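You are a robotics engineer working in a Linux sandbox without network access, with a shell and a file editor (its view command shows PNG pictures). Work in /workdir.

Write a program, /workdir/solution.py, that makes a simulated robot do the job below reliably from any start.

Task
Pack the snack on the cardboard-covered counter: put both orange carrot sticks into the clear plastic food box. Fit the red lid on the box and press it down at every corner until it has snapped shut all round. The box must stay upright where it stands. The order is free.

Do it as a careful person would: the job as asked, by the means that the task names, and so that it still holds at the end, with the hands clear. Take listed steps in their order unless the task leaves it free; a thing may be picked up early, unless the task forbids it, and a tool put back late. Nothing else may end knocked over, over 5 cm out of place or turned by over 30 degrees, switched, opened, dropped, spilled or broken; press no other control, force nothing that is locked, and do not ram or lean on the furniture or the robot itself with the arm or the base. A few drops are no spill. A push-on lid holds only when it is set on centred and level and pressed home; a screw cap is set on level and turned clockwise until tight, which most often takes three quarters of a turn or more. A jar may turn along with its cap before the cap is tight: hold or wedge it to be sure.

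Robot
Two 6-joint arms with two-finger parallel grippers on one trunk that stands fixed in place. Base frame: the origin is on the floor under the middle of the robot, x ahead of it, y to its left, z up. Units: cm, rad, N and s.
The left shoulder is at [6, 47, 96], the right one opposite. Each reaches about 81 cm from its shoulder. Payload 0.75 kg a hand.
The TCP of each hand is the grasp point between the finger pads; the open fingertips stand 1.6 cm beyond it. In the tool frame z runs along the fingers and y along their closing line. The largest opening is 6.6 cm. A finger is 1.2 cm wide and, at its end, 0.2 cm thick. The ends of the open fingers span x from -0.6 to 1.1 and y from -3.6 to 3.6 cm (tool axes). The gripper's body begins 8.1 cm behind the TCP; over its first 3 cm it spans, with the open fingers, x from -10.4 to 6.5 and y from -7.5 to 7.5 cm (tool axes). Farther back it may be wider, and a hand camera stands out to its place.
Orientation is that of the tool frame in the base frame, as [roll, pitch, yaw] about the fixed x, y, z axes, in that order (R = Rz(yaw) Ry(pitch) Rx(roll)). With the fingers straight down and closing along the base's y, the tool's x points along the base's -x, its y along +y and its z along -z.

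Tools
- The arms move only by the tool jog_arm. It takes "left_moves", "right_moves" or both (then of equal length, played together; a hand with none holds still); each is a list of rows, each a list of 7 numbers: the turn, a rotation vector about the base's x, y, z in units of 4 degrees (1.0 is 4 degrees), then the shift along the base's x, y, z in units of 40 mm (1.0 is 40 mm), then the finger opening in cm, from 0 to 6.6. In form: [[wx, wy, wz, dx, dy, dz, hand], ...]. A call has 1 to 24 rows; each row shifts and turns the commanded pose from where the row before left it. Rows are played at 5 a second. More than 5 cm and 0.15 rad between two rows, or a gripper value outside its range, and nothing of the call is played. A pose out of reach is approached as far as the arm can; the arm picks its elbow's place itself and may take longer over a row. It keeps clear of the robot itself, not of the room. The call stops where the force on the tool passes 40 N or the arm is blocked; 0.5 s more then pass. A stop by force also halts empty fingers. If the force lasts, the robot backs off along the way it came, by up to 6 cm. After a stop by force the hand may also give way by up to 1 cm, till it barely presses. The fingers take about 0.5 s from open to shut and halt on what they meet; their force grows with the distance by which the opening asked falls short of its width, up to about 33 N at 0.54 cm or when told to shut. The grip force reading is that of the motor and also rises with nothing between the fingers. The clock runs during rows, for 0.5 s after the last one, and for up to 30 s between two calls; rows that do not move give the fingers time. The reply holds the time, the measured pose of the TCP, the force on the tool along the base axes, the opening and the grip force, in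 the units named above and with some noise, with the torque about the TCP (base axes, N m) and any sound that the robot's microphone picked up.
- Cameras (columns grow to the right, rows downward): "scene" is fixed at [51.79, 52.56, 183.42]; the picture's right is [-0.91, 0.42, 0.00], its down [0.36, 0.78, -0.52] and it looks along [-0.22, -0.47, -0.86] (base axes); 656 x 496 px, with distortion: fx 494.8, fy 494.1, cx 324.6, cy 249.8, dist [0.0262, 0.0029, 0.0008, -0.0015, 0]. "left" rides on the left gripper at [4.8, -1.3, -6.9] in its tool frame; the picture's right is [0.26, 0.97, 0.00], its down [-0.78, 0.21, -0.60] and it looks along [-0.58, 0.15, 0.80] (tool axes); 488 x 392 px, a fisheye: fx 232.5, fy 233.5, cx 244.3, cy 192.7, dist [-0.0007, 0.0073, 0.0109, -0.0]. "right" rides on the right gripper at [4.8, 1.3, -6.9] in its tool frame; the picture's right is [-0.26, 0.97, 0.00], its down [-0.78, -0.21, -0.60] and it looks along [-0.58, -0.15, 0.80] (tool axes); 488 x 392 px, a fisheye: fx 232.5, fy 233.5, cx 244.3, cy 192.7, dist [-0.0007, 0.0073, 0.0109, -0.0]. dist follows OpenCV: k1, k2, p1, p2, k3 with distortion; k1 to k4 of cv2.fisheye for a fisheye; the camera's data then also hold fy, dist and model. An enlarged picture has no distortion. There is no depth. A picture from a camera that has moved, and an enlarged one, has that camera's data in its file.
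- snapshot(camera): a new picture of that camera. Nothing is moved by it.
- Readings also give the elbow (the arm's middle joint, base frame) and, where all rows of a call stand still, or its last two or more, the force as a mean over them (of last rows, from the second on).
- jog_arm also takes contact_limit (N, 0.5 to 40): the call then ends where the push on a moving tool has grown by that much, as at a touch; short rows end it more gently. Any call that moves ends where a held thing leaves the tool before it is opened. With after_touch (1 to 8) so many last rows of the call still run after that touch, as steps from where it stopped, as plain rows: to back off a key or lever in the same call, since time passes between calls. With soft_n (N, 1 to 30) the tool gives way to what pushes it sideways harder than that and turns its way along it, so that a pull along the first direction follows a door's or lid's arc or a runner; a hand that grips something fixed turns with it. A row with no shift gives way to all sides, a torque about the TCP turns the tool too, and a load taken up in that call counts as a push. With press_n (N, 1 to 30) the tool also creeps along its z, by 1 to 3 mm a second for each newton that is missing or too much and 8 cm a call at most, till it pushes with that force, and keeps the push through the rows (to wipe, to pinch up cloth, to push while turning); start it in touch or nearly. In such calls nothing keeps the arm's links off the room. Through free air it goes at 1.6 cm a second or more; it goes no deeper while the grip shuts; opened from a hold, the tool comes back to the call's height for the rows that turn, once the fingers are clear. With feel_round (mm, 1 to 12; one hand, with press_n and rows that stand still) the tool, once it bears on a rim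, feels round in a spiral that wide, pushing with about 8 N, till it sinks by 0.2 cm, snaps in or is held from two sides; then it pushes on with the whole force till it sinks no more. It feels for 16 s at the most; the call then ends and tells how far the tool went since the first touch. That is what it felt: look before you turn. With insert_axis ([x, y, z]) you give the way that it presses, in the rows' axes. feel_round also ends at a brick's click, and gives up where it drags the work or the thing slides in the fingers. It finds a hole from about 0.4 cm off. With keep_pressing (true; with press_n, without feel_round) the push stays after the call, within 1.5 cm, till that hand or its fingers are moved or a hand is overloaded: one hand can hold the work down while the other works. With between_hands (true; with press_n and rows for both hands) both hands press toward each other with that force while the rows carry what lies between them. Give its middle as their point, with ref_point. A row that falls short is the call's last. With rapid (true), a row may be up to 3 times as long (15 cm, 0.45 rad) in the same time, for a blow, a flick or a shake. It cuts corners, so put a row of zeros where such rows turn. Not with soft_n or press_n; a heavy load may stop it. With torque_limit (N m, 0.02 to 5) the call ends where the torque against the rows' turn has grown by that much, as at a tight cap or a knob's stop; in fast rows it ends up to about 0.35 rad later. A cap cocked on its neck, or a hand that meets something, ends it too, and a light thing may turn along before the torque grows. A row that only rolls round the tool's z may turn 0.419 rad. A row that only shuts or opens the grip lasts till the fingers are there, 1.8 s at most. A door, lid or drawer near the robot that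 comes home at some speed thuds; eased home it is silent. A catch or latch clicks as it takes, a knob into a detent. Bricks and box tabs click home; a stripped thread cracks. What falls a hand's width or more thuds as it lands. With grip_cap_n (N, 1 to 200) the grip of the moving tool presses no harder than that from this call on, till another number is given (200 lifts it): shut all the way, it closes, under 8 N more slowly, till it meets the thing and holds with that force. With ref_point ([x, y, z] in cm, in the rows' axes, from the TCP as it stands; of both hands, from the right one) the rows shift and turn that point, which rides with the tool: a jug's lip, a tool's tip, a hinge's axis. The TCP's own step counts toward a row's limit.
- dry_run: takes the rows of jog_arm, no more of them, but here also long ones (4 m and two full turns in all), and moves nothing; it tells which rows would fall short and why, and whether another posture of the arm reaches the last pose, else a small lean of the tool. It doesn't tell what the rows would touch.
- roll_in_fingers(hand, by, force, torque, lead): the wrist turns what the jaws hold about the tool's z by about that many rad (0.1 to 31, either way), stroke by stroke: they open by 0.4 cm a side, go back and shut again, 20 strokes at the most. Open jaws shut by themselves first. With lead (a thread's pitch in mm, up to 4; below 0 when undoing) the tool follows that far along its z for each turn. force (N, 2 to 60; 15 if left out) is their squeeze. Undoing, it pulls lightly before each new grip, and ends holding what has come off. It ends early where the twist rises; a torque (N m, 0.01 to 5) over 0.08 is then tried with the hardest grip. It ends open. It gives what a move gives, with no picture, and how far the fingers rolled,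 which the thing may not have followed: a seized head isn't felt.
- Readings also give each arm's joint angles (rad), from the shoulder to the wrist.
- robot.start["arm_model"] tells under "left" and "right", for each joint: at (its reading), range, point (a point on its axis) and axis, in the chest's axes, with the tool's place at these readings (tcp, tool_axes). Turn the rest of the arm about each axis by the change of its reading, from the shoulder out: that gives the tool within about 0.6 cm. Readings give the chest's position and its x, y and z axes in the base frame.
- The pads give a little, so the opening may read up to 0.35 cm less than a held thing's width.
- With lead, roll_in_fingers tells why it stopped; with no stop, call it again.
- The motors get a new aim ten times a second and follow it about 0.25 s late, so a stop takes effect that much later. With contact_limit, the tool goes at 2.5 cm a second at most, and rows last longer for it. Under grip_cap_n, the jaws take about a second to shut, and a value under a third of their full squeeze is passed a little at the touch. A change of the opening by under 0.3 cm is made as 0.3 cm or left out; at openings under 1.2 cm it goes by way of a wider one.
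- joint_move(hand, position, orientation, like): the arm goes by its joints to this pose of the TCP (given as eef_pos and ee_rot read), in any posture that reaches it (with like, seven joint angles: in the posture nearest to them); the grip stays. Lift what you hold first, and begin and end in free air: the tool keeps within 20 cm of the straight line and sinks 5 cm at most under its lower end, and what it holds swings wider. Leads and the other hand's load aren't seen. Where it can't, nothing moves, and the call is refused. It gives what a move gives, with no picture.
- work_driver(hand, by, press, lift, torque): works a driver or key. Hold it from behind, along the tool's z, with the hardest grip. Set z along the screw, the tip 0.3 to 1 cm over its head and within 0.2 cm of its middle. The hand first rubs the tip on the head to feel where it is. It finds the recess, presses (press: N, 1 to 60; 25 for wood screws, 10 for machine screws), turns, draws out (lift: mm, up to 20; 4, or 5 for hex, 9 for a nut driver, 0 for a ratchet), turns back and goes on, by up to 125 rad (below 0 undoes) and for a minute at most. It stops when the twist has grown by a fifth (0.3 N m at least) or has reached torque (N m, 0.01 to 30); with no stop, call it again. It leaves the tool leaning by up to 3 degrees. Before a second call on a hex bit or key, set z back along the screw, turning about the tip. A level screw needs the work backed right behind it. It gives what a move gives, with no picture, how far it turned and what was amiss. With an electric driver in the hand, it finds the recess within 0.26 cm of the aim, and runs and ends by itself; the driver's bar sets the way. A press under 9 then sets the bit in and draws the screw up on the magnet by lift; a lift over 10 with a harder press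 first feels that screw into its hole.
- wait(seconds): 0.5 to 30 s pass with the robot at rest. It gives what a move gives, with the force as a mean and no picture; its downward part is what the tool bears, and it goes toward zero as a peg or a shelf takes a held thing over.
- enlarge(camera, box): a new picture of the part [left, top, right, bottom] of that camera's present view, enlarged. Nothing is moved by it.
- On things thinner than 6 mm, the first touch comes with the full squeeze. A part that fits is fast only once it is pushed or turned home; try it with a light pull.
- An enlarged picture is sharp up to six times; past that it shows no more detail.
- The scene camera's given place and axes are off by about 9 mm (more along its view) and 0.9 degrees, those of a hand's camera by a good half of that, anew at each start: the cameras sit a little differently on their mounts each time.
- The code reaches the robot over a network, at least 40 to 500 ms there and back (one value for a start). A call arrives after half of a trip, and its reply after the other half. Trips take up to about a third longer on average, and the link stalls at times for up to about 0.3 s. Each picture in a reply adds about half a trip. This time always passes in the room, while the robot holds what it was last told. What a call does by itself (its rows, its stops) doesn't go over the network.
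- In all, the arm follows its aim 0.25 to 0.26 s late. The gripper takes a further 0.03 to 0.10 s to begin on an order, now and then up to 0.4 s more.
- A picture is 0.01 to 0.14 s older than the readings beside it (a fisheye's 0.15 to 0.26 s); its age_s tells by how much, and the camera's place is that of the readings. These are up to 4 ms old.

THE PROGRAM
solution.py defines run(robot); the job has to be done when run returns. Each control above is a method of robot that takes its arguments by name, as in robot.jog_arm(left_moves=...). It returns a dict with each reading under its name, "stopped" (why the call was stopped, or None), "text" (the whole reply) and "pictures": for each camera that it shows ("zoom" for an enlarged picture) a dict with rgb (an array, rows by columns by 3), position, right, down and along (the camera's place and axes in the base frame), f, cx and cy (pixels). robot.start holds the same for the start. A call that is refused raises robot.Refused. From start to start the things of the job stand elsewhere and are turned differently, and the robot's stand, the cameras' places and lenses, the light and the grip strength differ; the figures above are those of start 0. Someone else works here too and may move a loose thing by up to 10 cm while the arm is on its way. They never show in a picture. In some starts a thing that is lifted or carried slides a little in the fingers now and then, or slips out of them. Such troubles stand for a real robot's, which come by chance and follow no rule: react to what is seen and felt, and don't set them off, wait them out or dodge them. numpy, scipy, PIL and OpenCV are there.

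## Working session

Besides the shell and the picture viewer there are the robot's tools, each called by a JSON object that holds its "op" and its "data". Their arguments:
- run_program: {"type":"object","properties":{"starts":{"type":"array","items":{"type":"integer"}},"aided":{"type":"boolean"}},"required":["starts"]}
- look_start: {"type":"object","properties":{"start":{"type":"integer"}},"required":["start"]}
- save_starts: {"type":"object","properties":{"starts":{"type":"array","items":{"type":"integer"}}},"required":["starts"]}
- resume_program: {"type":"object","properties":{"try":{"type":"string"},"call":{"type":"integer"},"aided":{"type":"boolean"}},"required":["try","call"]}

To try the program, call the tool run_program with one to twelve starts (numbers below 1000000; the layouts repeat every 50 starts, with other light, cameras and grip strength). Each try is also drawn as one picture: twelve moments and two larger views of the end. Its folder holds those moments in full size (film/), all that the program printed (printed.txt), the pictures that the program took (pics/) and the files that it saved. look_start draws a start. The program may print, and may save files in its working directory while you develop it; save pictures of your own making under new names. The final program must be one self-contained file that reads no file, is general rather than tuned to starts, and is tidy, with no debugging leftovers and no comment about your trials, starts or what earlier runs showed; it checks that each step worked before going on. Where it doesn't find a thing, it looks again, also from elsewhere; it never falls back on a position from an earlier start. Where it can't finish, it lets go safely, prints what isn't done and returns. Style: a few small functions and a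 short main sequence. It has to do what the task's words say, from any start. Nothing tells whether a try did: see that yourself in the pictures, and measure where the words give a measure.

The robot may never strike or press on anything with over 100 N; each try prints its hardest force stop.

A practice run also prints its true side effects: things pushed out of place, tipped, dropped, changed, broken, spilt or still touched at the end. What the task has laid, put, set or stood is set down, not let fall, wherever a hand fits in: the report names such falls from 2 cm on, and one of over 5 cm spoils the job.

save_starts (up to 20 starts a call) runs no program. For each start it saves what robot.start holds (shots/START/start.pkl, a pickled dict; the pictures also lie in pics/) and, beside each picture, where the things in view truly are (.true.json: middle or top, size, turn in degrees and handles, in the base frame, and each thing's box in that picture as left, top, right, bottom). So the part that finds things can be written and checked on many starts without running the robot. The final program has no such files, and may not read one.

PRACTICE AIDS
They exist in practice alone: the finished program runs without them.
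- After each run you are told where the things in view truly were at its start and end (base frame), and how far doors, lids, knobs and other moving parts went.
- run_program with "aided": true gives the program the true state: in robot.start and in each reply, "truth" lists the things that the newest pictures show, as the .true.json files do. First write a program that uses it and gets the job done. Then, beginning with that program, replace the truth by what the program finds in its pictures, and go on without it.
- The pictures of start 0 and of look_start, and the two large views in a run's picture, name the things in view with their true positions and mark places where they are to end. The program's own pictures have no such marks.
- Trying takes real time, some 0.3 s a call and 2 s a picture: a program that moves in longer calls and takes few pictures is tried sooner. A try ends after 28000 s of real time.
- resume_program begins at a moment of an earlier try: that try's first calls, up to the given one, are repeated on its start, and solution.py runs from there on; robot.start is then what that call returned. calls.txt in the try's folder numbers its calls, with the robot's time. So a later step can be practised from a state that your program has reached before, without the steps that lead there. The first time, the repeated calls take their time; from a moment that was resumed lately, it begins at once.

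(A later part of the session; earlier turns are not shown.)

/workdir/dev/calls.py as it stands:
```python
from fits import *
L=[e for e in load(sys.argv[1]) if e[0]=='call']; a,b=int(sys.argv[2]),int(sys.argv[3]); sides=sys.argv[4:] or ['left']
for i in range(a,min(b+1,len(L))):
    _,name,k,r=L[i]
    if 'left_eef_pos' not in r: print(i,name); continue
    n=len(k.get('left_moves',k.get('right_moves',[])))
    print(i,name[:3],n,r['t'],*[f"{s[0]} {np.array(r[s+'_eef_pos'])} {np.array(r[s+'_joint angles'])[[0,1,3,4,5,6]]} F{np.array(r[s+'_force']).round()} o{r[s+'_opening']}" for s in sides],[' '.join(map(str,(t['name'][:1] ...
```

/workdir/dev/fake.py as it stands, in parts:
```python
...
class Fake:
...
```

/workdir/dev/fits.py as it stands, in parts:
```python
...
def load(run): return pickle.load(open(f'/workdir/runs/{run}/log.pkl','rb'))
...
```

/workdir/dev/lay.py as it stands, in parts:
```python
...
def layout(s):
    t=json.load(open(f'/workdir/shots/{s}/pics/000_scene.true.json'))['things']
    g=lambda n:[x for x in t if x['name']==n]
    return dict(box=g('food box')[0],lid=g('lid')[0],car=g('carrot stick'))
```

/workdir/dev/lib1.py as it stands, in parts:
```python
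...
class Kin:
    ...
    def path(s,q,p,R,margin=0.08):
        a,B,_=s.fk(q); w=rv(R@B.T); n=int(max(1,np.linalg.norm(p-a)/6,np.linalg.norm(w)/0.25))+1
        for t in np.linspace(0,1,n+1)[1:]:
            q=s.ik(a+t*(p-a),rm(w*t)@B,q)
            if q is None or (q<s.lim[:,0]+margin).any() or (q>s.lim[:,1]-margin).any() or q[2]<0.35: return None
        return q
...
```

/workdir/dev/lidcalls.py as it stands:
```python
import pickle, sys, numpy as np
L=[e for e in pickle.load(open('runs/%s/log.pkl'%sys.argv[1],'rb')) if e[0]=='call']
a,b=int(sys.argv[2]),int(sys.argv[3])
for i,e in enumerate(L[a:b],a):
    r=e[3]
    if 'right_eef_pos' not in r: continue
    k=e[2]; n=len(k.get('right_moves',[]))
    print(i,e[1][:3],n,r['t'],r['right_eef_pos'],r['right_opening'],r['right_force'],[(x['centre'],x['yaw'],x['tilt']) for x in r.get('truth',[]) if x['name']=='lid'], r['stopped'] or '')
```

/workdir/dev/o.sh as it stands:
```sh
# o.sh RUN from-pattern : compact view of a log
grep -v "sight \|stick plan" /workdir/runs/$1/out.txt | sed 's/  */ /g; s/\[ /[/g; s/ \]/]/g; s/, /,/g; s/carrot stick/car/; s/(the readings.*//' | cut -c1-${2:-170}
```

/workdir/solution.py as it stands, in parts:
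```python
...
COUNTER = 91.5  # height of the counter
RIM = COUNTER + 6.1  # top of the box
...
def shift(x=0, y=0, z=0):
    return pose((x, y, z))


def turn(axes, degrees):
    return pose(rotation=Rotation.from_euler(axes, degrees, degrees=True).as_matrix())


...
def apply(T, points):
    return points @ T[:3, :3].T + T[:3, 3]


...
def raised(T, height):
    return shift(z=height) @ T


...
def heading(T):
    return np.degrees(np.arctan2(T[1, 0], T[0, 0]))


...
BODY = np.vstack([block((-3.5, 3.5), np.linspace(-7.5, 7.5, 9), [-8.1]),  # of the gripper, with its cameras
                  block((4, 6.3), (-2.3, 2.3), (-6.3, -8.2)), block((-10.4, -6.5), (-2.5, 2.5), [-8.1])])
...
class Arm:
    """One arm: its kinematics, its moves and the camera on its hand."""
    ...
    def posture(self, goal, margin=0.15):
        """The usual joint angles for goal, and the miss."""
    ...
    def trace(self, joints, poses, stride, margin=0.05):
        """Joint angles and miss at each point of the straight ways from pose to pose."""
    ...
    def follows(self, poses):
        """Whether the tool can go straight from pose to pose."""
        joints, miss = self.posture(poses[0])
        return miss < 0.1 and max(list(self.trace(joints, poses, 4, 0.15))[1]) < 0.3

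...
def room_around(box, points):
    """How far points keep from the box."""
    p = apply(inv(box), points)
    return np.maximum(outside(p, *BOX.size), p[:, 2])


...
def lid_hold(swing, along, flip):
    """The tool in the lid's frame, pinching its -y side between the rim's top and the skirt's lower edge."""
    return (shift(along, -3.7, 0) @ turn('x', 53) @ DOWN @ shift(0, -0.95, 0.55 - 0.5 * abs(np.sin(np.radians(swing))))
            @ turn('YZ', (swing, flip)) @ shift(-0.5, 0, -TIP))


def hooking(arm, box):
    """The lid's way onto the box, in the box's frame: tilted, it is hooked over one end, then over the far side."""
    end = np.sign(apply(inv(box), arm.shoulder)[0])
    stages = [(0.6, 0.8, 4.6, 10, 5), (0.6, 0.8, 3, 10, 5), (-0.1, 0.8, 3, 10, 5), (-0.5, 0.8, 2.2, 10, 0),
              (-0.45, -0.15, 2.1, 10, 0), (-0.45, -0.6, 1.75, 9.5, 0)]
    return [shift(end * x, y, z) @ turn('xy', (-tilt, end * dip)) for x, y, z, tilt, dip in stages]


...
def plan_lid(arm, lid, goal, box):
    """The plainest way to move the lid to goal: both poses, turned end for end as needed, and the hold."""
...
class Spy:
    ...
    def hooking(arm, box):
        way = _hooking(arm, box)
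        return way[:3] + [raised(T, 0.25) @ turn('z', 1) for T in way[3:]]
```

```bash
cd /workdir; sh dev/o.sh 047_start120 170 | grep -v "see \|goal" | head -50; python3 dev/lidcalls.py 047_start120 112 126 | cut -c1-200
```

```text
find box [45. 2.88 96.67 0. 0. 56.96] left 3 4.3
 found [44.82 3.46 97.35 -0. 0. 57.57] [(45.3,4.3,94.5,-123.0,0)] skew [-0.26 3.03 0.03]
find lid [36.38 -22.37 94.87 0. 0. 89.04] right 8 20.5
 found [35.51 -22.04 93.86 0. 0. 92.2] [(36.0,-22.0,93.3,-90.0,0)] skew [-0.74 2.4 -0.04]
 lid plan 28 0 0 [180,180] True
 watch [45.51 3.93 97.31 0.05 0.18 -122.28] 0.96
 close lid [34.96 -21.09 93.8 -0.61 -1.78 -86.66] 0.80 [(36.0,-22.0,93.3,-90.0,0)]
 close lid [35.1 -21.18 93.99 -0.97 -1.55 -86.68] 0.79 [(36.0,-22.0,93.3,-90.0,0)]
 close lid [35.12 -21.27 94. -1.11 -1.51 -86.48] 0.76 [(36.0,-22.0,93.3,-90.0,0)]
 gripped 1.92 94.24 [(36.1,-21.5,93.4,-84.0,1)]
 box [-0. -0.03 0.01 -0.04 0.02 -0.57] 0.83
! the lid has caught on the box 71 114.3
find lid [36.16 -22.79 93.85 0. 0. 98.56] right 88 153.1
 found [35.6 -21.87 93.73 0. 0. 100.88] [(36.3,-21.5,93.3,-81.0,0)] skew [-1.34 3.29 -0.08]
 lid plan 28 0 0 [180,180] False
 watch [46.03 4.35 97.32 0.26 0.12 -122.43] 0.95
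 close lid [35.39 -20.83 93.93 -1.07 -1.83 -78.46] 0.79 [(36.3,-21.5,93.3,-81.0,0)]
 close lid [35.29 -20.72 93.72 -2.1 -2.02 -77.94] 0.75 [(36.3,-21.5,93.3,-81.0,0)]
 close lid [35.08 -20.62 94.08 -0.94 -1.68 -77.88] 0.64 [(36.3,-21.5,93.5,-81.0,3)]
 gripped 1.16 94.2 [(36.0,-21.4,95.0,-79.0,30)]
! the lid is not held properly 124 221.7
find lid [37.2 -22.38 93.79 0. 0. 101.92] right 136 244.2
 found [37.7 -21.08 94.01 0. 0. 104.4] [(37.4,-21.0,93.3,-78.0,0)] skew [-0.96 -0.04 -0.06]
 lid plan 28 2 0 [180,180] False
 watch [45.67 4.73 97.08 -1.09 0.57 -122.42] 0.93
 close lid [37.2 -21.46 93.36 1.33 -3.71 -77.4] 0.81 [(37.4,-21.0,93.3,-78.0,0)]
 close lid [36.79 -21.42 93.13 0.34 -4.22 -76.53] 0.73 [(37.4,-21.0,93.3,-78.0,0)]
 close lid [36.73 -21.35 93.16 0.28 -4.23 -76.42] 0.69 [(37.4,-21.0,93.3,-78.0,0)]
 gripped 1.94 93.27 [(37.5,-20.9,93.4,-78.0,2)]
 box [-0.05 -0.02 0.01 -0.03 -0.01 -0.45] 0.79
 close lid [44.85 5.14 98.63 -1.23 0.25 -122.71] 0.92 [(45.1,5.6,97.6,-123.0,0)]
 >> 210 368.6 ['heard: snap']
 pressed 0 0 [0.09 0.52 -0.55 -179.95 26.11 -104.51] [7.5,-9.3,18.0] [(45.4,5.4,97.4,-123.0,0)] [(45.4,5.4,94.5,-123.0,0)]
! snapped True true [0. 0. 0.7] 0 tilt 0
! end 214 377.8
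113 jog 3 208.2 [29.61, -22.97, 94.65] 3.2 [-7.3, -8.7, -1.0] [([36.3, -21.5, 93.3], -81.0, 0)] 
114 jog 3 209.7 [30.59, -24.89, 93.71] 3.04 [-2.3, 14.6, 7.1] [([36.3, -21.5, 93.3], -81.0, 0)] 
115 jog 3 210.9 [30.24, -23.06, 95.37] 3.2 [2.1, -2.3, -1.8] [([36.3, -21.5, 93.3], -81.0, 0)] 
116 jog 3 212.1 [30.14, -24.2, 93.79] 3.18 [-4.9, 5.5, 6.2] [([36.3, -21.5, 93.4], -81.0, 2)] 
117 wai 0 213.2 [30.13, -24.21, 93.77] 3.16 [-5.0, 5.3, 6.5] [([36.3, -21.5, 93.5], -81.0, 3)] 
119 jog 6 215.3 [30.36, -22.55, 94.27] 3.2 [-6.6, -9.5, -0.4] [([36.4, -21.5, 93.3], -81.0, 0)] 
120 jog 3 216.5 [30.55, -23.13, 94.14] 3.2 [11.3, 6.1, -1.0] [([36.4, -21.5, 93.3], -81.0, 0)] 
121 jog 3 217.7 [30.33, -22.66, 94.51] 3.2 [1.2, -2.5, -2.5] [([36.4, -21.5, 93.3], -81.0, 0)] 
122 jog 3 218.9 [30.47, -22.88, 94.29] 3.2 [-1.8, 3.8, 2.6] [([36.4, -21.5, 93.3], -81.0, 0)] 
123 jog 3 220.3 [30.48, -22.93, 94.2] 1.16 [-1.6, 1.1, 2.5] [([36.0, -21.4, 95.0], -79.0, 30)] 
124 jog 4 221.7 [30.52, -22.96, 98.1] 1.16 [3.1, 1.0, -11.3] [([35.7, -21.3, 98.6], -78.0, 29)] 
125 jog 0 227.1 [30.58, -22.9, 98.38] 1.16 [4.5, 2.4, -9.3] [([35.7, -21.3, 98.9], -78.0, 29)] 
```

```bash
cd /workdir; python3 dev/calls.py 047_start120 104 124 right left | cut -c1-100; python3 dev/calls.py 047_start120 28 50 right left | cut -c1-100; grep "lid plan" runs/043_start120/out.txt;  python3 - <<'E'
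import pickle,numpy as np
s=pickle.load(open('/workdir/shots/0/start.pkl','rb')); print(np.array(s['arm_model']['right']['range']))
E
grep -h "lid plan" runs/0[34]*/out.txt | awk '{print $3,$4,$5,$NF}' | sort | uniq -c | sort -rn; cat dev/lay.py
```

```text
104 jog 2 199.3 r [ 26.71 -28.04  97.12] [ 0.71 -0.7   2.84 -0.55 -0.09  2.41] F[-4.  3.  9.] o3.2 l
105 wai 0 200.4 r [ 26.7  -28.07  97.08] [ 0.71 -0.7   2.84 -0.58 -0.09  2.43] F[-6.  2.  8.] o3.2 l
106 snapshot
107 jog 4 201.7 r [ 26.9  -27.67  96.96] [ 0.73 -0.67  2.81 -0.63 -0.04  2.49] F[-7. -8. -5.] o3.2 l
108 jog 3 202.7 r [ 27.04 -27.52  96.89] [ 0.73 -0.66  2.8  -0.61 -0.03  2.47] F[-8. -8. -6.] o3.2 l
109 jog 3 203.7 r [ 27.11 -27.4   96.81] [ 0.74 -0.65  2.79 -0.6  -0.02  2.46] F[-6. -8. -5.] o3.2 l
110 jog 3 205.6 r [ 29.27 -24.57  95.79] [ 0.83 -0.45  2.64 -1.13  0.11  3.03] F[ -5. -10.  -3.] o3.
111 wai 0 206.6 r [ 29.33 -24.47  95.8 ] [ 0.83 -0.45  2.64 -1.15  0.11  3.04] F[-6. -9. -2.] o3.2 l
112 snapshot
113 jog 3 208.2 r [ 29.61 -22.97  94.65] [ 0.83 -0.36  2.61 -1.15  0.07  3.05] F[-7. -9. -1.] o3.2 l
114 jog 3 209.7 r [ 30.59 -24.89  93.71] [ 0.79 -0.35  2.62 -1.18  0.11  3.05] F[-2. 15.  7.] o3.04 
115 jog 3 210.9 r [ 30.24 -23.06  95.37] [ 0.82 -0.37  2.59 -1.19  0.08  3.08] F[ 2. -2. -2.] o3.2 l
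116 jog 3 212.1 r [ 30.14 -24.2   93.79] [ 0.82 -0.35  2.61 -1.15  0.12  3.05] F[-5.  6.  6.] o3.18 
117 wai 0 213.2 r [ 30.13 -24.21  93.77] [ 0.82 -0.35  2.61 -1.15  0.11  3.05] F[-5.  5.  6.] o3.16 
118 snapshot
119 jog 6 215.3 r [ 30.36 -22.55  94.27] [ 0.84 -0.32  2.57 -1.19  0.1   3.04] F[ -7. -10.  -0.] o3.
120 jog 3 216.5 r [ 30.55 -23.13  94.14] [ 0.82 -0.33  2.58 -1.1   0.1   3.04] F[11.  6. -1.] o3.2 l
121 jog 3 217.7 r [ 30.33 -22.66  94.51] [ 0.84 -0.33  2.57 -1.14  0.1   3.01] F[ 1. -2. -2.] o3.2 l
122 jog 3 218.9 r [ 30.47 -22.88  94.29] [ 0.83 -0.33  2.57 -1.1   0.1   3.04] F[-2.  4.  3.] o3.2 l
123 jog 3 220.3 r [ 30.48 -22.93  94.2 ] [ 0.83 -0.32  2.58 -1.11  0.1   3.06] F[-2.  1.  2.] o1.16 
124 jog 4 221.7 r [ 30.52 -22.96  98.1 ] [ 0.83 -0.42  2.49 -0.39  0.24  2.33] F[  3.   1. -11.] o1.
28 snapshot
29 jog 4 62.9 r [ 28.36 -24.16  95.09] [ 0.85 -0.44  2.65 -0.99  0.11  2.98] F[-8. -7. -0.] o3.2 l [
30 jog 3 64.1 r [ 28.52 -23.97  95.18] [ 0.85 -0.44  2.64 -1.02  0.1   3.01] F[-9. -8. -2.] o3.2 l [
31 jog 3 65.3 r [ 28.59 -23.79  95.41] [ 0.86 -0.44  2.64 -1.06  0.11  3.06] F[ 3. -3. -3.] o3.2 l [
32 jog 3 66.5 r [ 28.54 -23.74  95.46] [ 0.86 -0.44  2.64 -1.02  0.1   3.01] F[10.  8. -0.] o3.2 l [
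33 wai 0 67.6 r [ 28.49 -23.75  95.44] [ 0.86 -0.44  2.64 -1.01  0.1   3.  ] F[10.  7. -0.] o3.2 l [
34 snapshot
35 jog 4 69.3 r [ 29.44 -23.38  94.58] [ 0.84 -0.38  2.61 -1.    0.09  3.  ] F[-8. -8. -2.] o3.2 l [
36 jog 3 70.5 r [ 29.73 -23.3   94.75] [ 0.83 -0.37  2.6  -0.95  0.1   2.94] F[ -6. -10.  -2.] o3.2 
37 jog 3 71.7 r [ 29.7  -23.09  94.88] [ 0.84 -0.37  2.6  -1.08  0.1   3.08] F[2. 0. 2.] o3.2 l [ 44
38 jog 3 72.9 r [ 29.77 -23.24  94.85] [ 0.84 -0.37  2.6  -1.09  0.1   3.08] F[6. 9. 3.] o3.2 l [ 44
39 wai 0 74.0 r [ 29.76 -23.26  94.83] [ 0.84 -0.37  2.6  -1.09  0.1   3.08] F[5. 8. 3.] o3.2 l [ 44
40 snapshot
41 jog 5 75.8 r [ 30.25 -22.99  93.98] [ 0.83 -0.32  2.58 -0.99  0.1   2.98] F[-10.  -7.   0.] o3.2 
42 jog 3 77.0 r [ 30.43 -22.78  94.27] [ 0.83 -0.32  2.57 -1.04  0.1   3.04] F[ 2. -1. -2.] o3.2 l [
43 jog 3 78.2 r [ 30.34 -22.72  94.27] [ 0.83 -0.32  2.57 -1.02  0.1   3.02] F[8. 9. 1.] o3.2 l [ 44
44 jog 3 79.4 r [ 30.41 -22.89  94.21] [ 0.83 -0.33  2.57 -1.02  0.09  2.98] F[ 7. 11.  1.] o3.2 l [
45 jog 3 80.8 r [ 30.4  -22.85  94.24] [ 0.83 -0.33  2.58 -1.09  0.09  3.06] F[11.  8. -0.] o1.92 l 
46 jog 4 82.2 r [ 30.31 -22.87  97.89] [ 0.83 -0.42  2.5  -0.34  0.24  2.33] F[  3.  -0. -10.] o1.92
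47 jog 4 83.8 r [ 30.29 -22.59 106.06] [ 0.83 -0.52  2.28 -0.14  0.56  2.11] F[  0.   3. -11.] o1.92
48 jog 24 89.3 r [ 38.57  -8.46 112.8 ] [ 1.01  0.09  1.41 -0.43  1.02 -0.53] F[ -8. -14. -10.] o1.9
49 jog 24 94.7 r [ 40.69   5.44 102.89] [ 1.22  0.68  0.95 -0.94  1.14 -2.87] F[2. 4. 6.] o1.92 l [ 
50 enlarge
  lid plan 28 0 180 [180, 180] True
  lid plan 28 0 180 [180, 180] False
  lid plan 28 0 180 [180, 180] True
[[-3.05433  3.05433]
 [-1.81514  1.22173]
 [ 0.       0.     ]
 [ 0.03491  3.10669]
 [-3.05433  3.05433]
 [-1.8326   2.19911]
 [-3.05433  3.05433]]
     31 0 0 180 True
     18 -20 0 0 True
      7 28 0 180 True
      6 0 0 0 True
      4 0 2 180 True
      3 -28 0 0 True
      2 10 0 180 True
      2 -28 0 180 True
      2 -20 0 180 True
      1 28 2 0 False
      1 28 0 180 False
      1 28 0 0 True
      1 28 0 0 False
      1 0 0 0 False
      1 -28 2 0 True
      1 -10 0 0 True
import json,pickle,numpy as np
def layout(s):
    t=json.load(open(f'/workdir/shots/{s}/pics/000_scene.true.json'))['things']
    g=lambda n:[x for x in t if x['name']==n]
    return dict(box=g('food box')[0],lid=g('lid')[0],car=g('carrot stick'))
```

```bash
cd /workdir; ls shots | tr '\n' ' '; cat > dev/t80.py <<'E'
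import sys,pickle,time,numpy as np,io,contextlib,os
sys.path[:0]=['/workdir','/workdir/dev']
import solution as S; from fake import Fake; from lay import layout
from solution import *
from multiprocessing import Pool
S.cv2.setNumThreads(1)
F=Fake(0); arm=S.Arm(F,'right')
def table(lid,box):
    out=[]
    for swing,along,flip,e0,e1 in product((0,10,-10,20,-20,28,-28),(0,2,-2,3.5,-3.5),(180,0),(0,180),(0,180)):
        hold,start,end=lid_hold(swing,along,flip),lid@turn('z',e0),box@turn('z',e1)
        way=[end@T@hold for T in hooking(arm,end)]
        tools=[start@hold@shift(z=-5),start@hold,raised(start@hold,9),raised(way[0],3),way[0],end@hold]
        body=np.vstack([apply(T,BODY) for T in tools])
        st=max(map(arm.stretch,tools)); room=room_around(box,body).min(); z=body[:,2].min()-COUNTER
        if st>59.5 or room<0 or z<-3: continue
        m=[]
        for part in (tools[:2],tools[3:]):
            q,miss=arm.posture(part[0],0.05)
            Q,ms=arm.trace(q,part,4,0.0); Q=np.array(Q)
            m+=[Q[:,4].min(),3.05-np.abs(Q[:,5]).max(),max(ms)]
        if max(m[2],m[5])<0.3: out.append(((swing,along,flip,e0,e1),st,room,z,m,arm.follows(tools)))
    return out
def one(n):
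    L=layout(n); b=L['box']; l=L['lid']
    box=shift(*b['centre'][:2],RIM)@turn('z',b['yaw']); lid=shift(*l['centre'][:2],94.2)@turn('z',90)
    return n,b['centre'][:2],b['yaw']%180,l['centre'][:2],table(lid,box)
if __name__=='__main__':
    N=sorted({int(s) for s in os.listdir('/workdir/shots') if int(s)<40})
    R=Pool(2).map(one,N); pickle.dump(R,open('/tmp/t80.pkl','wb'))
    for n,b,y,l,t in R:
        ok=[r for r in t if r[1]<58.2 and r[2]>2 and r[3]>-1 and min(r[4][0],r[4][3])>.2 and min(r[4][1],r[4][4])>.15]
        ok.sort(key=lambda r:(not r[5],abs(r[0][0])/5+abs(r[0][1])+(r[0][2]==0)))
        r=ok[0] if ok else None
        print(n,b,y,l,len(ok),r and (r[0],'st %.1f room %.1f z %.1f'%r[1:4],np.round(r[4],2)[[0,1,3,4]],r[5]))
E
time python3 dev/t80.py
```

```text
0 1 10 100 101 102 103 104 105 106 107 108 109 11 110 111 112 113 114 115 116 117 118 119 12 120 121 122 123 124 125 126 127 128 129 13 130 131 132 133 134 135 136 137 138 139 14 15 16 17 18 19 2 20 21 22 23 24 25 26 27 28 29 3 30 31 32 33 34 35 36 37 38 39 4 5 6 7 8 9 0 [46.7, 11.0] 169.0 [41.0, -17.0] 24 ((0, -2, 180, 180, 0), 'st 58.1 room 5.5 z 1.4', array([0.91, 2.66, 0.62, 0.44]), np.True_)
1 [41.2, -4.4] 11.0 [36.0, -27.0] 41 ((-28, 2, 0, 0, 180), 'st 55.1 room 3.4 z 0.1', array([1.91, 1.95, 0.43, 2.59]), np.True_)
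2 [47.1, -8.4] 79.0 [36.0, -27.0] 28 ((0, 0, 180, 180, 180), 'st 52.8 room 5.5 z 1.4', array([0.87, 2.54, 1.17, 2.88]), np.True_)
3 [46.3, -1.7] 125.0 [41.0, -22.0] 42 ((0, 0, 180, 180, 0), 'st 49.5 room 5.5 z 1.4', array([0.82, 2.61, 0.35, 1.91]), np.True_)
4 [41.0, 0.3] 151.0 [36.0, -22.0] 56 ((0, 0, 180, 180, 180), 'st 47.6 room 5.5 z 1.4', array([0.93, 2.54, 0.21, 0.55]), np.True_)
5 [45.4, -2.3] 67.0 [36.0, -22.0] 16 ((10, 0, 180, 180, 180), 'st 56.8 room 4.9 z 1.1', array([0.73, 2.45, 1.3 , 2.87]), np.True_)
6 [41.2, 7.4] 105.0 [31.0, -17.0] 19 ((0, 0, 180, 180, 180), 'st 57.3 room 5.5 z 1.4', array([1.08, 2.5 , 0.99, 2.54]), np.True_)
7 [37.6, -0.3] 92.0 [36.0, -22.0] 27 ((0, 0, 180, 180, 180), 'st 52.8 room 5.5 z 1.4', array([0.93, 2.54, 1.16, 2.88]), np.True_)
8 [37.7, 1.9] 44.0 [31.0, -17.0] 41 ((-20, 0, 0, 0, 180), 'st 54.9 room 4.1 z 0.6', array([1.85, 2.09, 1.12, 2.7 ]), np.True_)
9 [37.8, 2.3] 20.0 [36.0, -22.0] 32 ((-28, 0, 0, 0, 0), 'st 55.7 room 3.4 z 0.1', array([1.89, 2.01, 0.45, 2.65]), np.True_)
10 [40.8, -3.8] 92.0 [36.0, -27.0] 36 ((0, 0, 180, 180, 0), 'st 50.8 room 5.5 z 1.4', array([0.87, 2.54, 1.07, 2.84]), np.True_)
11 [40.2, -0.8] 89.0 [36.0, -22.0] 24 ((0, 0, 180, 180, 180), 'st 53.8 room 5.5 z 1.4', array([0.93, 2.54, 1.18, 2.87]), np.True_)
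12 [35.2, 5.0] 26.0 [31.0, -17.0] 34 ((-20, 0, 0, 0, 0), 'st 54.9 room 4.1 z 0.6', array([1.85, 2.09, 0.72, 2.8 ]), np.True_)
13 [47.5, -9.7] 160.0 [41.0, -27.0] 19 ((28, 3.5, 0, 180, 0), 'st 56.1 room 6.1 z -0.2', array([0.26, 2.36, 1.36, 2.57]), np.True_)
14 [35.4, 0.8] 24.0 [31.0, -17.0] 39 ((-20, 0, 0, 0, 180), 'st 54.9 room 4.1 z 0.6', array([1.85, 2.09, 0.71, 2.71]), np.True_)
15 [42.1, 1.2] 85.0 [31.0, -22.0] 22 ((0, 0, 180, 180, 180), 'st 57.2 room 5.5 z 1.4', array([1.05, 2.48, 1.28, 2.84]), np.True_)
16 [33.5, -7.8] 12.0 [31.0, -27.0] 55 ((-20, 0, 0, 0, 180), 'st 51.8 room 4.1 z 0.6', array([1.88, 1.89, 0.55, 2.58]), np.True_)
17 [41.6, 6.5] 96.0 [31.0, -17.0] 16 ((0, 2, 180, 180, 180), 'st 57.0 room 5.5 z 1.4', array([1.07, 2.49, 1.12, 2.69]), np.True_)
18 [33.5, -3.0] 139.0 [31.0, -22.0] 45 ((0, 0, 180, 180, 180), 'st 42.0 room 5.5 z 1.4', array([1.05, 2.48, 0.24, 1.78]), np.True_)
19 [38.7, 1.9] 14.0 [31.0, -17.0] 39 ((-20, 0, 0, 0, 0), 'st 54.9 room 4.1 z 0.6', array([1.85, 2.09, 0.56, 2.68]), np.True_)
20 [45.3, 4.3] 57.0 [36.0, -22.0] 6 ((28, 2, 180, 180, 0), 'st 56.7 room 4.1 z 0.1', array([0.32, 1.84, 1.14, 2.73]), np.True_)
21 [39.2, 2.8] 153.0 [36.0, -22.0] 60 ((0, 0, 180, 180, 0), 'st 48.4 room 5.5 z 1.4', array([0.93, 2.54, 0.2 , 0.67]), np.True_)
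22 [43.9, -2.2] 45.0 [41.0, -22.0] 22 ((28, 0, 180, 180, 180), 'st 56.2 room 3.4 z 0.1', array([0.22, 1.61, 1.29, 2.61]), np.True_)
23 [36.9, 4.5] 138.0 [31.0, -22.0] 76 ((0, 0, 180, 180, 0), 'st 48.9 room 5.5 z 1.4', array([1.05, 2.48, 0.3 , 1.83]), np.True_)
24 [33.1, 7.5] 148.0 [31.0, -17.0] 77 ((0, 0, 180, 180, 0), 'st 49.5 room 5.5 z 1.4', array([1.08, 2.5 , 0.21, 1.62]), np.True_)
25 [43.1, 9.7] 161.0 [41.0, -17.0] 48 ((0, 0, 180, 180, 0), 'st 55.5 room 5.5 z 1.4', array([0.88, 2.64, 0.42, 0.59]), np.True_)
26 [44.5, -3.7] 3.0 [36.0, -22.0] 37 ((-28, 0, 0, 0, 180), 'st 55.7 room 3.4 z 0.1', array([1.89, 2.01, 0.28, 2.39]), np.True_)
27 [48.0, -3.7] 85.0 [36.0, -27.0] 19 ((0, 0, 180, 180, 0), 'st 55.4 room 5.5 z 1.4', array([0.87, 2.54, 1.13, 2.76]), np.True_)
28 [37.1, 0.8] 13.0 [31.0, -17.0] 43 ((-20, 0, 0, 0, 180), 'st 54.9 room 4.1 z 0.6', array([1.85, 2.09, 0.52, 2.65]), np.True_)
29 [38.4, -3.8] 25.0 [36.0, -27.0] 38 ((-28, 2, 0, 0, 0), 'st 55.1 room 3.4 z 0.1', array([1.91, 1.95, 0.64, 2.55]), np.True_)
30 [43.0, 0.3] 122.0 [41.0, -22.0] 32 ((0, 0, 180, 180, 180), 'st 49.5 room 5.5 z 1.4', array([0.82, 2.61, 0.49, 2.14]), np.True_)
31 [38.6, 2.1] 171.0 [36.0, -17.0] 27 ((0, 0, 0, 180, 0), 'st 49.1 room 5.5 z 1.4', array([0.97, 0.34, 0.58, 2.29]), np.False_)
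32 [42.9, -1.7] 45.0 [41.0, -22.0] 20 ((28, 0, 180, 180, 0), 'st 56.3 room 3.4 z 0.1', array([0.22, 1.61, 1.31, 2.6 ]), np.True_)
33 [48.0, -2.3] 95.0 [36.0, -22.0] 23 ((0, 0, 180, 180, 0), 'st 54.2 room 5.5 z 1.4', array([0.93, 2.54, 0.95, 2.62]), np.True_)
34 [40.7, -0.2] 83.0 [36.0, -22.0] 21 ((0, 0, 180, 180, 180), 'st 56.1 room 5.5 z 1.4', array([0.93, 2.54, 1.31, 2.91]), np.True_)
35 [45.2, 9.5] 96.0 [41.0, -17.0] 11 ((10, 2, 180, 180, 0), 'st 57.7 room 4.9 z 1.1', array([0.65, 2.51, 0.89, 2.58]), np.True_)
36 [40.8, -2.9] 131.0 [36.0, -22.0] 46 ((0, 0, 180, 180, 0), 'st 45.6 room 5.5 z 1.4', array([0.93, 2.54, 0.28, 1.84]), np.True_)
37 [40.6, -1.1] 34.0 [36.0, -22.0] 29 ((-28, 0, 0, 0, 180), 'st 55.7 room 3.4 z 0.1', array([1.89, 2.01, 0.8 , 2.58]), np.True_)
38 [39.6, 0.6] 38.0 [36.0, -22.0] 30 ((-28, 0, 0, 0, 0), 'st 55.7 room 3.4 z 0.1', array([1.89, 2.01, 0.85, 2.59]), np.True_)
39 [44.9, 3.4] 163.0 [41.0, -22.0] 48 ((0, 0, 180, 180, 180), 'st 52.3 room 5.5 z 1.4', array([0.82, 2.61, 0.5 , 0.24]), np.True_)
real	1m24.689s
user	2m42.188s
sys	0m0.181s
```

```bash
cd /workdir; cat > dev/t81.py <<'E'
import sys,pickle,time,numpy as np,io,contextlib,os
sys.path[:0]=['/workdir','/workdir/dev']
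import solution as S; from fake import Fake; from lay import layout
from solution import *
from multiprocessing import Pool
S.cv2.setNumThreads(1)
F=Fake(0); arm=S.Arm(F,'right')
def one(n):
    rng=np.random.default_rng(n); L=layout(n%40); b=L['box']; l=L['lid']
    box=shift(*(b['centre'][:2]+rng.normal(size=2)*1.5),RIM)@turn('z',b['yaw']+rng.normal()*3 if n<120 else rng.uniform(0,180))
    lid=shift(*(l['centre'][:2]+rng.normal(size=2)*1.2),94.2)@turn('z',90+rng.normal()*5)
    arm.skew=turn('xy',rng.normal(size=2)*[1.5,2.5]+[0,2])[:3,:3]
    out=[]
    for m in (0.15,0.4):
        arm.limits[5]=-3.054+m-.15,3.054-m+.15
        o=io.StringIO(); t=time.time()
        try:
            with contextlib.redirect_stdout(o): S.plan_lid(arm,lid,box,box)
            out.append(o.getvalue().strip()[9:]+' %.0fs'%(time.time()-t))
        except Trouble: out.append(None)
    return n,box[:2,3].round(),round(heading(box))%180,lid[:2,3].round(),out
R=Pool(2).map(one,range(400))
for r in R:
    if r[4][0] is None or r[4][1] is None or r[4][0][:-3]!=r[4][1][:-3]: print(*r)
E
time python3 dev/t81.py
```

```text
4 [40.  0.] 156 [ 37. -24.] ['0 0 180 [180, 180] True 0s', '0 -2 180 [180, 180] True 0s']
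8 [35. -0.] 40 [ 31. -20.] ['-10 -2 180 [0, 180] True 1s', '-20 0 0 [0, 180] True 1s']
31 [38.  2.] 173 [ 35. -16.] ['-10 0 180 [180, 0] True 0s', '-10 -3.5 180 [180, 0] True 1s']
37 [42. -2.] 30 [ 37. -21.] ['0 0 0 [180, 180] False 2s', '10 -3.5 0 [180, 180] False 2s']
38 [42.  1.] 39 [ 37. -21.] ['-10 0 0 [180, 0] False 2s', '28 2 0 [180, 180] False 4s']
39 [45.  4.] 164 [ 40. -23.] ['0 0 180 [180, 180] True 0s', '-10 0 180 [180, 180] True 0s']
41 [39. -4.] 11 [ 37. -29.] ['0 0 0 [180, 180] False 2s', None]
69 [39. -3.] 33 [ 35. -29.] ['0 0 0 [180, 0] False 4s', '28 0 0 [180, 180] False 4s']
71 [39.  3.] 171 [ 36. -16.] ['0 0 180 [180, 0] True 0s', '-10 0 180 [180, 0] True 0s']
72 [41. -2.] 47 [ 39. -24.] ['20 0 0 [180, 0] True 0s', '28 0 180 [180, 0] True 1s']
77 [41. -2.] 42 [ 34. -21.] ['-20 0 180 [0, 180] True 0s', '-20 0 0 [0, 180] True 1s']
79 [46.  2.] 164 [ 40. -20.] ['-10 0 180 [180, 180] True 0s', '-28 0 180 [180, 180] True 1s']
88 [37.  1.] 41 [ 32. -17.] ['-28 0 180 [0, 180] True 1s', '-28 0 0 [0, 180] True 2s']
102 [45.  1.] 48 [ 40. -23.] ['-28 0 180 [180, 0] False 3s', '28 2 180 [180, 180] False 3s']
111 [38.  1.] 171 [ 35. -17.] ['-10 0 180 [180, 0] True 0s', '-28 0 180 [180, 0] True 1s']
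112 [41. -0.] 43 [ 41. -23.] ['-10 0 0 [180, 180] False 3s', '28 0 0 [180, 0] False 3s']
118 [39.  1.] 38 [ 34. -22.] ['-20 0 180 [0, 0] True 1s', '-20 0 0 [0, 0] True 1s']
120 [46. 12.] 45 [ 40. -15.] [None, None]
126 [41.  8.] 176 [ 32. -19.] ['0 0 180 [180, 180] True 0s', '-10 0 180 [180, 180] True 0s']
129 [38. -0.] 162 [ 36. -21.] ['0 0 180 [180, 180] True 0s', '-10 2 180 [180, 180] True 0s']
135 [43.  2.] 162 [ 29. -19.] ['0 0 180 [180, 180] True 0s', '-10 0 180 [180, 180] True 0s']
144 [32.  7.] 54 [ 32. -17.] ['-20 0 180 [0, 0] True 0s', '-20 0 0 [0, 0] True 0s']
152 [41. -2.] 9 [ 41. -23.] ['0 -3.5 0 [180, 0] False 2s', None]
154 [42. -1.] 37 [ 34. -21.] ['-20 0 180 [0, 0] True 1s', '-20 0 0 [0, 0] True 1s']
160 [45. 12.] 64 [ 41. -17.] [None, None]
161 [44. -3.] 43 [ 36. -28.] ['-20 0 180 [0, 0] True 0s', '-20 0 0 [0, 0] True 1s']
186 [44. -4.] 157 [ 37. -21.] ['0 0 180 [180, 180] True 0s', '-28 0 180 [180, 180] True 2s']
192 [42.  0.] 2 [ 39. -20.] ['0 0 0 [180, 0] False 3s', '10 0 0 [180, 0] False 2s']
197 [41. -1.] 144 [ 35. -21.] ['10 0 180 [180, 180] True 0s', '-10 0 180 [180, 180] True 0s']
199 [46.  4.] 14 [ 41. -23.] ['0 -2 0 [180, 0] False 2s', None]
200 [47. 10.] 5 [ 41. -16.] ['-10 -2 180 [180, 0] True 0s', '-28 0 180 [180, 0] True 0s']
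202 [50. -9.] 147 [ 36. -28.] ['0 0 180 [180, 180] True 0s', '-20 0 180 [180, 180] True 1s']
203 [46. -2.] 16 [ 43. -23.] ['0 -3.5 0 [180, 0] False 2s', None]
206 [42.  7.] 179 [ 32. -17.] ['0 0 180 [180, 180] True 0s', '-20 0 0 [0, 180] True 1s']
211 [38. -1.] 38 [ 36. -21.] ['-20 0 180 [0, 0] True 1s', '-20 0 0 [0, 0] True 1s']
219 [37.  1.] 146 [ 35. -18.] ['10 0 180 [180, 180] True 0s', '-10 0 180 [180, 180] True 0s']
221 [40.  2.] 162 [ 35. -21.] ['0 0 180 [180, 180] True 0s', '0 -3.5 180 [180, 180] True 1s']
225 [45.  8.] 0 [ 40. -17.] ['-20 0 180 [180, 180] True 0s', '0 -2 0 [180, 180] False 2s']
226 [46. -1.] 171 [ 35. -23.] ['0 0 0 [180, 180] False 4s', '0 -2 0 [180, 180] False 3s']
227 [51. -3.] 31 [ 38. -29.] ['-20 0 0 [180, 0] False 2s', None]
233 [50. -0.] 20 [ 38. -22.] ['-10 -2 0 [180, 0] False 2s', None]
236 [42. -1.] 166 [ 39. -22.] ['-10 0 180 [180, 180] True 0s', '-28 0 180 [180, 180] True 1s']
237 [39. -0.] 37 [ 36. -20.] ['-20 0 180 [0, 0] True 1s', '-20 0 0 [0, 0] True 1s']
240 [47. 11.] 43 [ 40. -17.] [None, None]
249 [36.  6.] 169 [ 36. -21.] ['0 0 180 [180, 180] True 0s', '-10 0 180 [180, 180] True 0s']
251 [40. -0.] 39 [ 34. -21.] ['-20 0 180 [0, 0] True 1s', '-20 0 0 [0, 0] True 1s']
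253 [ 48. -10.] 15 [ 43. -27.] ['0 0 0 [180, 0] False 2s', '10 0 0 [180, 0] False 2s']
257 [42.  5.] 171 [ 33. -15.] ['0 0 180 [180, 180] True 0s', '-10 0 180 [180, 180] True 0s']
264 [33.  9.] 62 [ 31. -16.] ['-28 0 180 [0, 0] True 0s', '-28 0 0 [0, 0] True 1s']
266 [47. -5.] 164 [ 36. -23.] ['-10 -2 180 [180, 180] True 1s', '10 -2 0 [180, 180] False 4s']
268 [39.  1.] 164 [ 30. -17.] ['0 0 180 [180, 180] True 0s', '-10 2 180 [180, 180] True 1s']
275 [44. 12.] 6 [ 40. -17.] ['-10 0 180 [180, 0] True 0s', '-28 0 180 [180, 0] True 0s']
280 [48. 14.] 138 [ 41. -18.] [None, None]
285 [45. -2.] 173 [ 35. -23.] ['-20 0 180 [180, 180] True 1s', '0 0 0 [180, 180] False 3s']
288 [39.  3.] 165 [ 31. -16.] ['0 0 180 [180, 180] True 0s', '-10 2 180 [180, 180] True 1s']
289 [39.  6.] 53 [ 35. -22.] ['-28 0 180 [0, 0] True 0s', '-28 0 0 [0, 0] True 0s']
290 [41. -4.] 23 [ 37. -27.] ['0 0 0 [180, 0] False 3s', None]
295 [42.  3.] 173 [ 32. -21.] ['-10 0 180 [180, 180] True 0s', '-20 0 0 [0, 180] True 2s']
297 [43.  7.] 54 [ 30. -17.] ['-28 -2 180 [0, 0] True 0s', '28 3.5 180 [180, 180] True 0s']
302 [44. -3.] 0 [ 41. -23.] ['0 0 0 [180, 180] False 2s', '20 0 0 [180, 180] False 2s']
315 [46. 10.] 58 [ 42. -15.] [None, None]
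317 [39. -2.] 177 [ 37. -22.] ['-20 0 180 [180, 180] True 1s', '28 -3.5 0 [180, 180] False 4s']
318 [40.  1.] 171 [ 37. -20.] ['0 0 180 [180, 180] True 0s', '-20 0 180 [180, 180] True 1s']
320 [49. 12.] 36 [ 41. -16.] [None, None]
323 [47.  1.] 175 [ 42. -21.] ['-10 0 180 [180, 180] True 0s', '-20 -3.5 180 [180, 180] True 1s']
330 [43. -3.] 148 [ 36. -26.] ['0 0 180 [180, 180] True 0s', '-10 -2 180 [180, 180] True 0s']
332 [35.  5.] 53 [ 32. -17.] ['-20 0 180 [0, 0] True 0s', '-20 0 0 [0, 0] True 0s']
339 [38.  1.] 167 [ 32. -19.] ['0 0 180 [180, 180] True 0s', '-10 0 180 [180, 180] True 0s']
342 [44. -1.] 25 [ 43. -24.] ['0 -2 0 [180, 0] False 2s', None]
343 [38.  6.] 48 [ 33. -23.] ['-28 0 180 [0, 0] True 0s', '-28 0 0 [0, 0] True 1s']
344 [32.  7.] 175 [ 29. -17.] ['-10 0 180 [180, 180] True 0s', '-28 0 180 [180, 180] True 1s']
352 [42. -3.] 140 [ 40. -24.] ['10 0 180 [180, 180] True 0s', '-10 0 180 [180, 180] True 0s']
354 [38. -1.] 35 [ 35. -24.] ['-28 0 180 [0, 0] True 1s', '-28 0 0 [0, 0] True 2s']
364 [40. -1.] 2 [ 38. -21.] ['0 0 0 [180, 0] False 3s', '28 -3.5 0 [180, 0] False 5s']
366 [42.  9.] 5 [ 31. -16.] ['-10 0 180 [180, 0] True 0s', '-20 0 0 [0, 0] True 1s']
370 [43. -2.] 21 [ 39. -28.] ['0 0 0 [180, 0] False 3s', '0 -3.5 0 [180, 0] False 3s']
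374 [39.  0.] 48 [ 30. -18.] ['-20 0 180 [0, 0] True 0s', '-20 0 0 [0, 0] True 1s']
381 [41.  2.] 160 [ 35. -21.] ['0 0 180 [180, 180] True 0s', '0 -2 180 [180, 180] True 0s']
385 [44. 11.] 31 [ 43. -18.] ['-28 0 0 [180, 0] False 2s', None]
392 [43. -3.] 164 [ 42. -20.] ['-10 0 180 [180, 180] True 0s', '-28 2 180 [180, 180] True 2s']
real	4m11.535s
user	8m12.049s
sys	0m0.237s
```

```bash
cd /workdir; cat > dev/t82.py <<'E'
import pickle,sys,os,numpy as np
for r in sorted(os.listdir('/workdir/runs')):
    p=f'/workdir/runs/{r}/log.pkl'
    if not os.path.exists(p) or int(r[:3])<int(sys.argv[1]): continue
    try: L=[e for e in pickle.load(open(p,'rb')) if e[0]=='call']
    except Exception: continue
    last={}
    for i,e in enumerate(L):
        R=e[3]
        if 'left_eef_pos' not in R: continue
        hands=np.array([R['left_eef_pos'],R['right_eef_pos']])
        T=R.get('truth') or []
        for name in ('food box','lid'):
            for t in T:
                if t['name']==name:
                    c=np.array(t['centre'])
                    if name in last:
                        c0,y0,i0,h0=last[name]
                        if np.linalg.norm(c-c0)>2.5 and abs(c[2]-c0[2])<.2 and c[2]<95 and t['tilt']==0: print(r,name,i0,i,c0,y0,'->',c,t['yaw'],'hand %.0f %.0f'%(h0,np.linalg.norm(hands-c,axis=1).min()))
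                    last[name]=c,t['yaw'],i,np.linalg.norm(hands-c,axis=1).min()
        cs=[np.array(t['centre']) for t in T if t['name']=='carrot stick']
        if len(cs)==2:
            if 'c' in last:
                for c in cs:
                    d=min(np.linalg.norm(c-c0) for c0 in last['c'][0])
                    if d>2.5 and c[2]<92.1 and all(c0[2]<92.6 for c0 in last['c'][0]): print(r,'stick',last['c'][1],i,last['c'][0],'->',c,'hand %.0f'%np.linalg.norm(hands-c,axis=1).min())
            last['c']=cs,i
E
time python3 dev/t82.py 20
```

```text
real	0m7.703s
user	0m4.090s
sys	0m2.297s
```

```bash
cd /workdir; cat > dev/t83.py <<'E'
import pickle,sys,os,numpy as np
n=0
for r in sorted(os.listdir('/workdir/runs')):
    p=f'/workdir/runs/{r}/log.pkl'
    if not os.path.exists(p): continue
    try: L=[e for e in pickle.load(open(p,'rb')) if e[0]=='call']
    except Exception: continue
    n+=1
    seen={}; touched=set()
    for i,e in enumerate(L):
        R=e[3]
        for t in R.get('truth') or []:
            if t['name'] in ('food box','lid','carrot stick'):
                c=np.array(t['centre']); rest={'food box':94.5,'lid':93.3,'carrot stick':92.0}[t['name']]
                if abs(c[2]-rest)>.06: continue
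                S=seen.setdefault(t['name'],[])
                if S and min(np.linalg.norm(c-s) for s in S)>2 and len(S)>=(2 if t['name']=='carrot stick' else 1): print(r,t['name'],i,np.array(S)[-2:,:2].tolist(),'->',c)
                if not S or min(np.linalg.norm(c-s) for s in S)>.3: S.append(c)
print(n)
E
python3 dev/t83.py | cut -c1-150
```

```text
013_start10 lid 78 [[35.4, -28.7], [35.6, -28.4]] -> [ 34.4 -36.   93.3]
014_start0 lid 28 [[41.0, -17.0]] -> [ 40.5 -20.3  93.3]
014_start11 lid 48 [[36.0, -22.0], [37.5, -22.0]] -> [ 36.6 -25.5  93.3]
014_start2 lid 25 [[36.0, -27.0]] -> [ 36.3 -29.4  93.3]
014_start6 lid 24 [[31.0, -17.0]] -> [ 30.4 -19.6  93.3]
014_start7 lid 28 [[36.0, -22.0]] -> [ 36.7 -24.8  93.3]
014_start9 lid 27 [[36.0, -22.0]] -> [ 36.9 -24.2  93.3]
014_start9 lid 248 [[36.9, -24.5], [36.3, -24.4]] -> [ 36.  -29.6  93.3]
014_start9 lid 267 [[36.3, -24.4], [36.0, -29.6]] -> [ 38.5 -28.9  93.3]
017_start2 food box 277 [[47.0, -7.1], [47.3, -6.8]] -> [ 36.9 -26.8  94.5]
017_start2 food box 282 [[47.3, -6.8], [36.9, -26.8]] -> [ 31.9 -25.9  94.5]
017_start4 food box 96 [[41.5, 0.0], [41.8, 0.3]] -> [41.   2.4 94.5]
018_start2 lid 196 [[36.0, -27.0]] -> [ 33.7 -26.8  93.3]
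019_start13 carrot stick 40 [[45.1, 15.4], [44.2, 24.9]] -> [39.9  0.9 92. ]
019_start2 carrot stick 39 [[47.3, 23.0], [32.9, 23.6]] -> [38.9  2.  92. ]
019_start2 lid 205 [[36.0, -27.0]] -> [ 31.9 -26.7  93.3]
020_start13 carrot stick 40 [[45.1, 15.4], [44.2, 24.9]] -> [40.   0.8 92. ]
023_start1 food box 18 [[41.7, -4.5]] -> [42.4 -6.6 94.5]
025_start20 food box 62 [[45.3, 4.3], [45.5, 4.6]] -> [43.6  5.6 94.5]
026_start52 carrot stick 39 [[47.3, 23.0], [32.9, 23.6]] -> [38.8  1.9 92. ]
026_start63 carrot stick 41 [[45.1, 15.4], [44.2, 24.9]] -> [40.  1. 92.]
029_start60 food box 196 [[40.8, -3.3], [39.1, -3.4]] -> [37.1 -6.8 94.5]
029_start63 carrot stick 38 [[45.1, 15.4], [44.2, 24.9]] -> [40.3  0.7 92. ]
029_start63 food box 273 [[48.2, -10.4], [48.1, -10.7]] -> [ 41.3 -28.4  94.5]
037_start105 lid 32 [[36.0, -22.0]] -> [ 34.2 -24.6  93.3]
041_start102 food box 93 [[47.1, -8.4], [47.2, -8.1]] -> [44.9 -7.4 94.5]
043_start114 lid 195 [[31.0, -17.0]] -> [ 33.1 -17.   93.3]
043_start117 food box 145 [[41.3, 6.8], [40.1, 6.8]] -> [37.5  6.6 94.5]
043_start120 food box 152 [[44.8, 5.0], [44.1, 5.7]] -> [40.3  7.1 94.5]
144
```

```bash
cd /workdir; cat > dev/t84.py <<'E'
import pickle,sys,os,numpy as np
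sys.path[:0]=['/workdir']
from scipy.spatial.transform import Rotation as Ro
np.set_printoptions(precision=2,suppress=True)
for r in sys.argv[1:]:
    A=pickle.load(open(f'/workdir/runs/{r}/log.pkl','rb')); prev=None; lid=None
    for e in A:
        if e[0]=='fit':
            if e[1]=='red': lid=e[3][0]
            continue
        R=e[3]
        if 'left_eef_pos' not in R: continue
        if prev and abs(R['right_opening']-4.3)<.15 and prev['right_opening']<2.1:
            d=np.subtract(R['right_eef_pos'],prev['right_eef_pos'])
            g=lambda R,n:[t for t in R.get('truth',[]) if t['name']==n]
            b0,b1,l0,l1=g(prev,'food box'),g(R,'food box'),g(prev,'lid'),g(R,'lid')
            if b0 and b1: print(r[-8:],'open %.2f'%prev['right_opening'],'z %.2f'%lid[2,3],'near %.2f'%(lid@[0,-4.8,-1.8,1])[2],d,np.subtract(b1[0]['centre'],b0[0]['centre']),b1[0]['tilt'],l1[0]['tilt'])
        prev=R
E
python3 dev/t84.py $(ls runs | grep "^04[2367]\|^037")
```

```text
start102 open 1.92 z 1.95 near 0.99 [-0.13 -0.02  0.45] [-0.3  0.1  0.2] 5 4
start103 open 1.91 z 1.96 near 0.98 [-0.07  0.08  0.14] [0. 0. 0.] 0 0
start105 open 1.91 z 2.06 near 1.06 [ 0.01 -0.1   0.12] [0. 0. 0.] 0 7
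start107 open 1.91 z 1.76 near 0.76 [ 0.03 -0.05  0.14] [0. 0. 0.] 0 7
start113 open 1.95 z 2.16 near 1.15 [-0.06 -0.16  0.04] [ 0.  -0.1  0. ] 0 0
start115 open 1.92 z 2.14 near 1.14 [-0.04  0.01 -0.15] [0.  0.1 0. ] 0 7
start118 open 1.89 z 1.82 near 0.86 [-0.05  0.01  0.66] [-0.2 -0.2  0.4] 6 3
start121 open 1.90 z 1.87 near 0.88 [-0.05 -0.04  0.08] [0. 0. 0.] 0 7
start104 open 1.93 z 1.84 near 0.84 [-0.1   0.06  0.06] [0. 0. 0.] 0 4
start106 open 1.92 z 1.73 near 0.76 [ 0.07 -0.01  0.32] [0. 0. 0.] 0 0
start108 open 1.94 z 2.03 near 1.03 [-0.01 -0.16 -0.44] [-0.1 -0.1  0. ] 0 9
start110 open 1.92 z 1.71 near 0.73 [ 0.   -0.03  0.03] [ 0.  -0.1  0. ] 0 7
start112 open 1.91 z 1.74 near 0.76 [ 0.01 -0.06  0.03] [0. 0. 0.] 0 0
start116 open 1.92 z 1.81 near 0.83 [-0.16  0.05  0.  ] [-0.1  0.   0. ] 0 9
start119 open 1.93 z 1.76 near 0.77 [ 0.01 -0.01  0.02] [0. 0. 0.] 0 0
start124 open 1.90 z 2.01 near 0.97 [-0.03 -0.02 -0.09] [ 0.   0.  -0.1] 0 4
start106 open 1.92 z 1.76 near 0.77 [-0.08 -0.01  0.13] [0. 0. 0.] 0 0
start109 open 1.92 z 2.13 near 0.67 [ 0.04 -0.17 -0.15] [0. 0. 0.] 0 11
start109 open 1.92 z 1.84 near 0.84 [ 0.07 -0.06  0.07] [0. 0. 0.] 0 0
start111 open 1.94 z 1.53 near 0.53 [-0.03  0.   -0.02] [0. 0. 0.] 0 0
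start114 open 1.93 z 2.13 near 1.05 [ 0.23 -0.33 -0.16] [ 0.   0.  -0.1] 0 9
start114 open 1.93 z 1.83 near 0.84 [-0.02 -0.01  0.05] [0. 0. 0.] 0 0
start117 open 1.92 z 1.68 near 0.72 [0.18 0.04 0.73] [-0.4  0.   0.4] 6 4
start120 open 1.92 z 1.70 near 0.70 [-0.32  0.21  0.56] [-0.6  0.4  0.7] 12 1
start120 open 1.92 z 1.70 near 0.71 [-0.13  0.    0.56] [-0.1  0.   0. ] 0 0
start123 open 1.93 z 1.64 near 0.68 [-0.12  0.01  0.02] [0. 0. 0.] 0 4
start125 open 1.93 z 1.53 near 0.53 [ 0.   -0.04  0.68] [-0.1 -0.4  0.3] 5 5
start125 open 1.93 z 1.65 near 0.69 [ 0.07 -0.09 -0.02] [0. 0. 0.] 0 4
start126 open 1.91 z 1.66 near 0.66 [-0.08 -0.06  0.01] [0. 0. 0.] 0 0
start102 open 1.92 z 1.93 near 0.93 [0.05 0.06 0.12] [0. 0. 0.] 0 9
start102 open 1.92 z 1.70 near 0.72 [-0.1  -0.01  0.03] [-0.1  0.   0. ] 0 0
start108 open 1.94 z 1.72 near 0.74 [ 0.03 -0.1  -0.24] [0. 0. 0.] 0 0
start109 open 1.92 z 1.71 near 0.75 [ 0.   -0.08 -0.08] [0. 0. 0.] 0 0
start114 open 1.90 z 1.61 near 0.66 [ 0.08 -0.04 -0.01] [0. 0. 0.] 0 0
start116 open 1.92 z 1.84 near 0.87 [ 0.01 -0.06  0.01] [ 0.  -0.1  0. ] 0 0
start117 open 1.90 z 1.74 near 0.76 [0.11 0.02 0.76] [-0.2  0.   0.3] 4 6
start117 open 1.94 z 1.68 near 0.71 [-0.01  0.    0.03] [0. 0. 0.] 0 0
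start120 open 1.92 z 1.90 near 0.90 [-0.21  0.11  0.58] [-0.4  0.3  0.6] 9 0
start122 open 1.93 z 1.87 near 0.89 [-0.06  0.05 -0.2 ] [-0.1  0.   0. ] 0 0
start124 open 1.90 z 1.85 near 0.85 [-0.06 -0.08 -0.04] [0. 0. 0.] 0 0
start125 open 1.93 z 1.74 near 0.78 [-0.02 -0.08  0.1 ] [0. 0. 0.] 0 0
```

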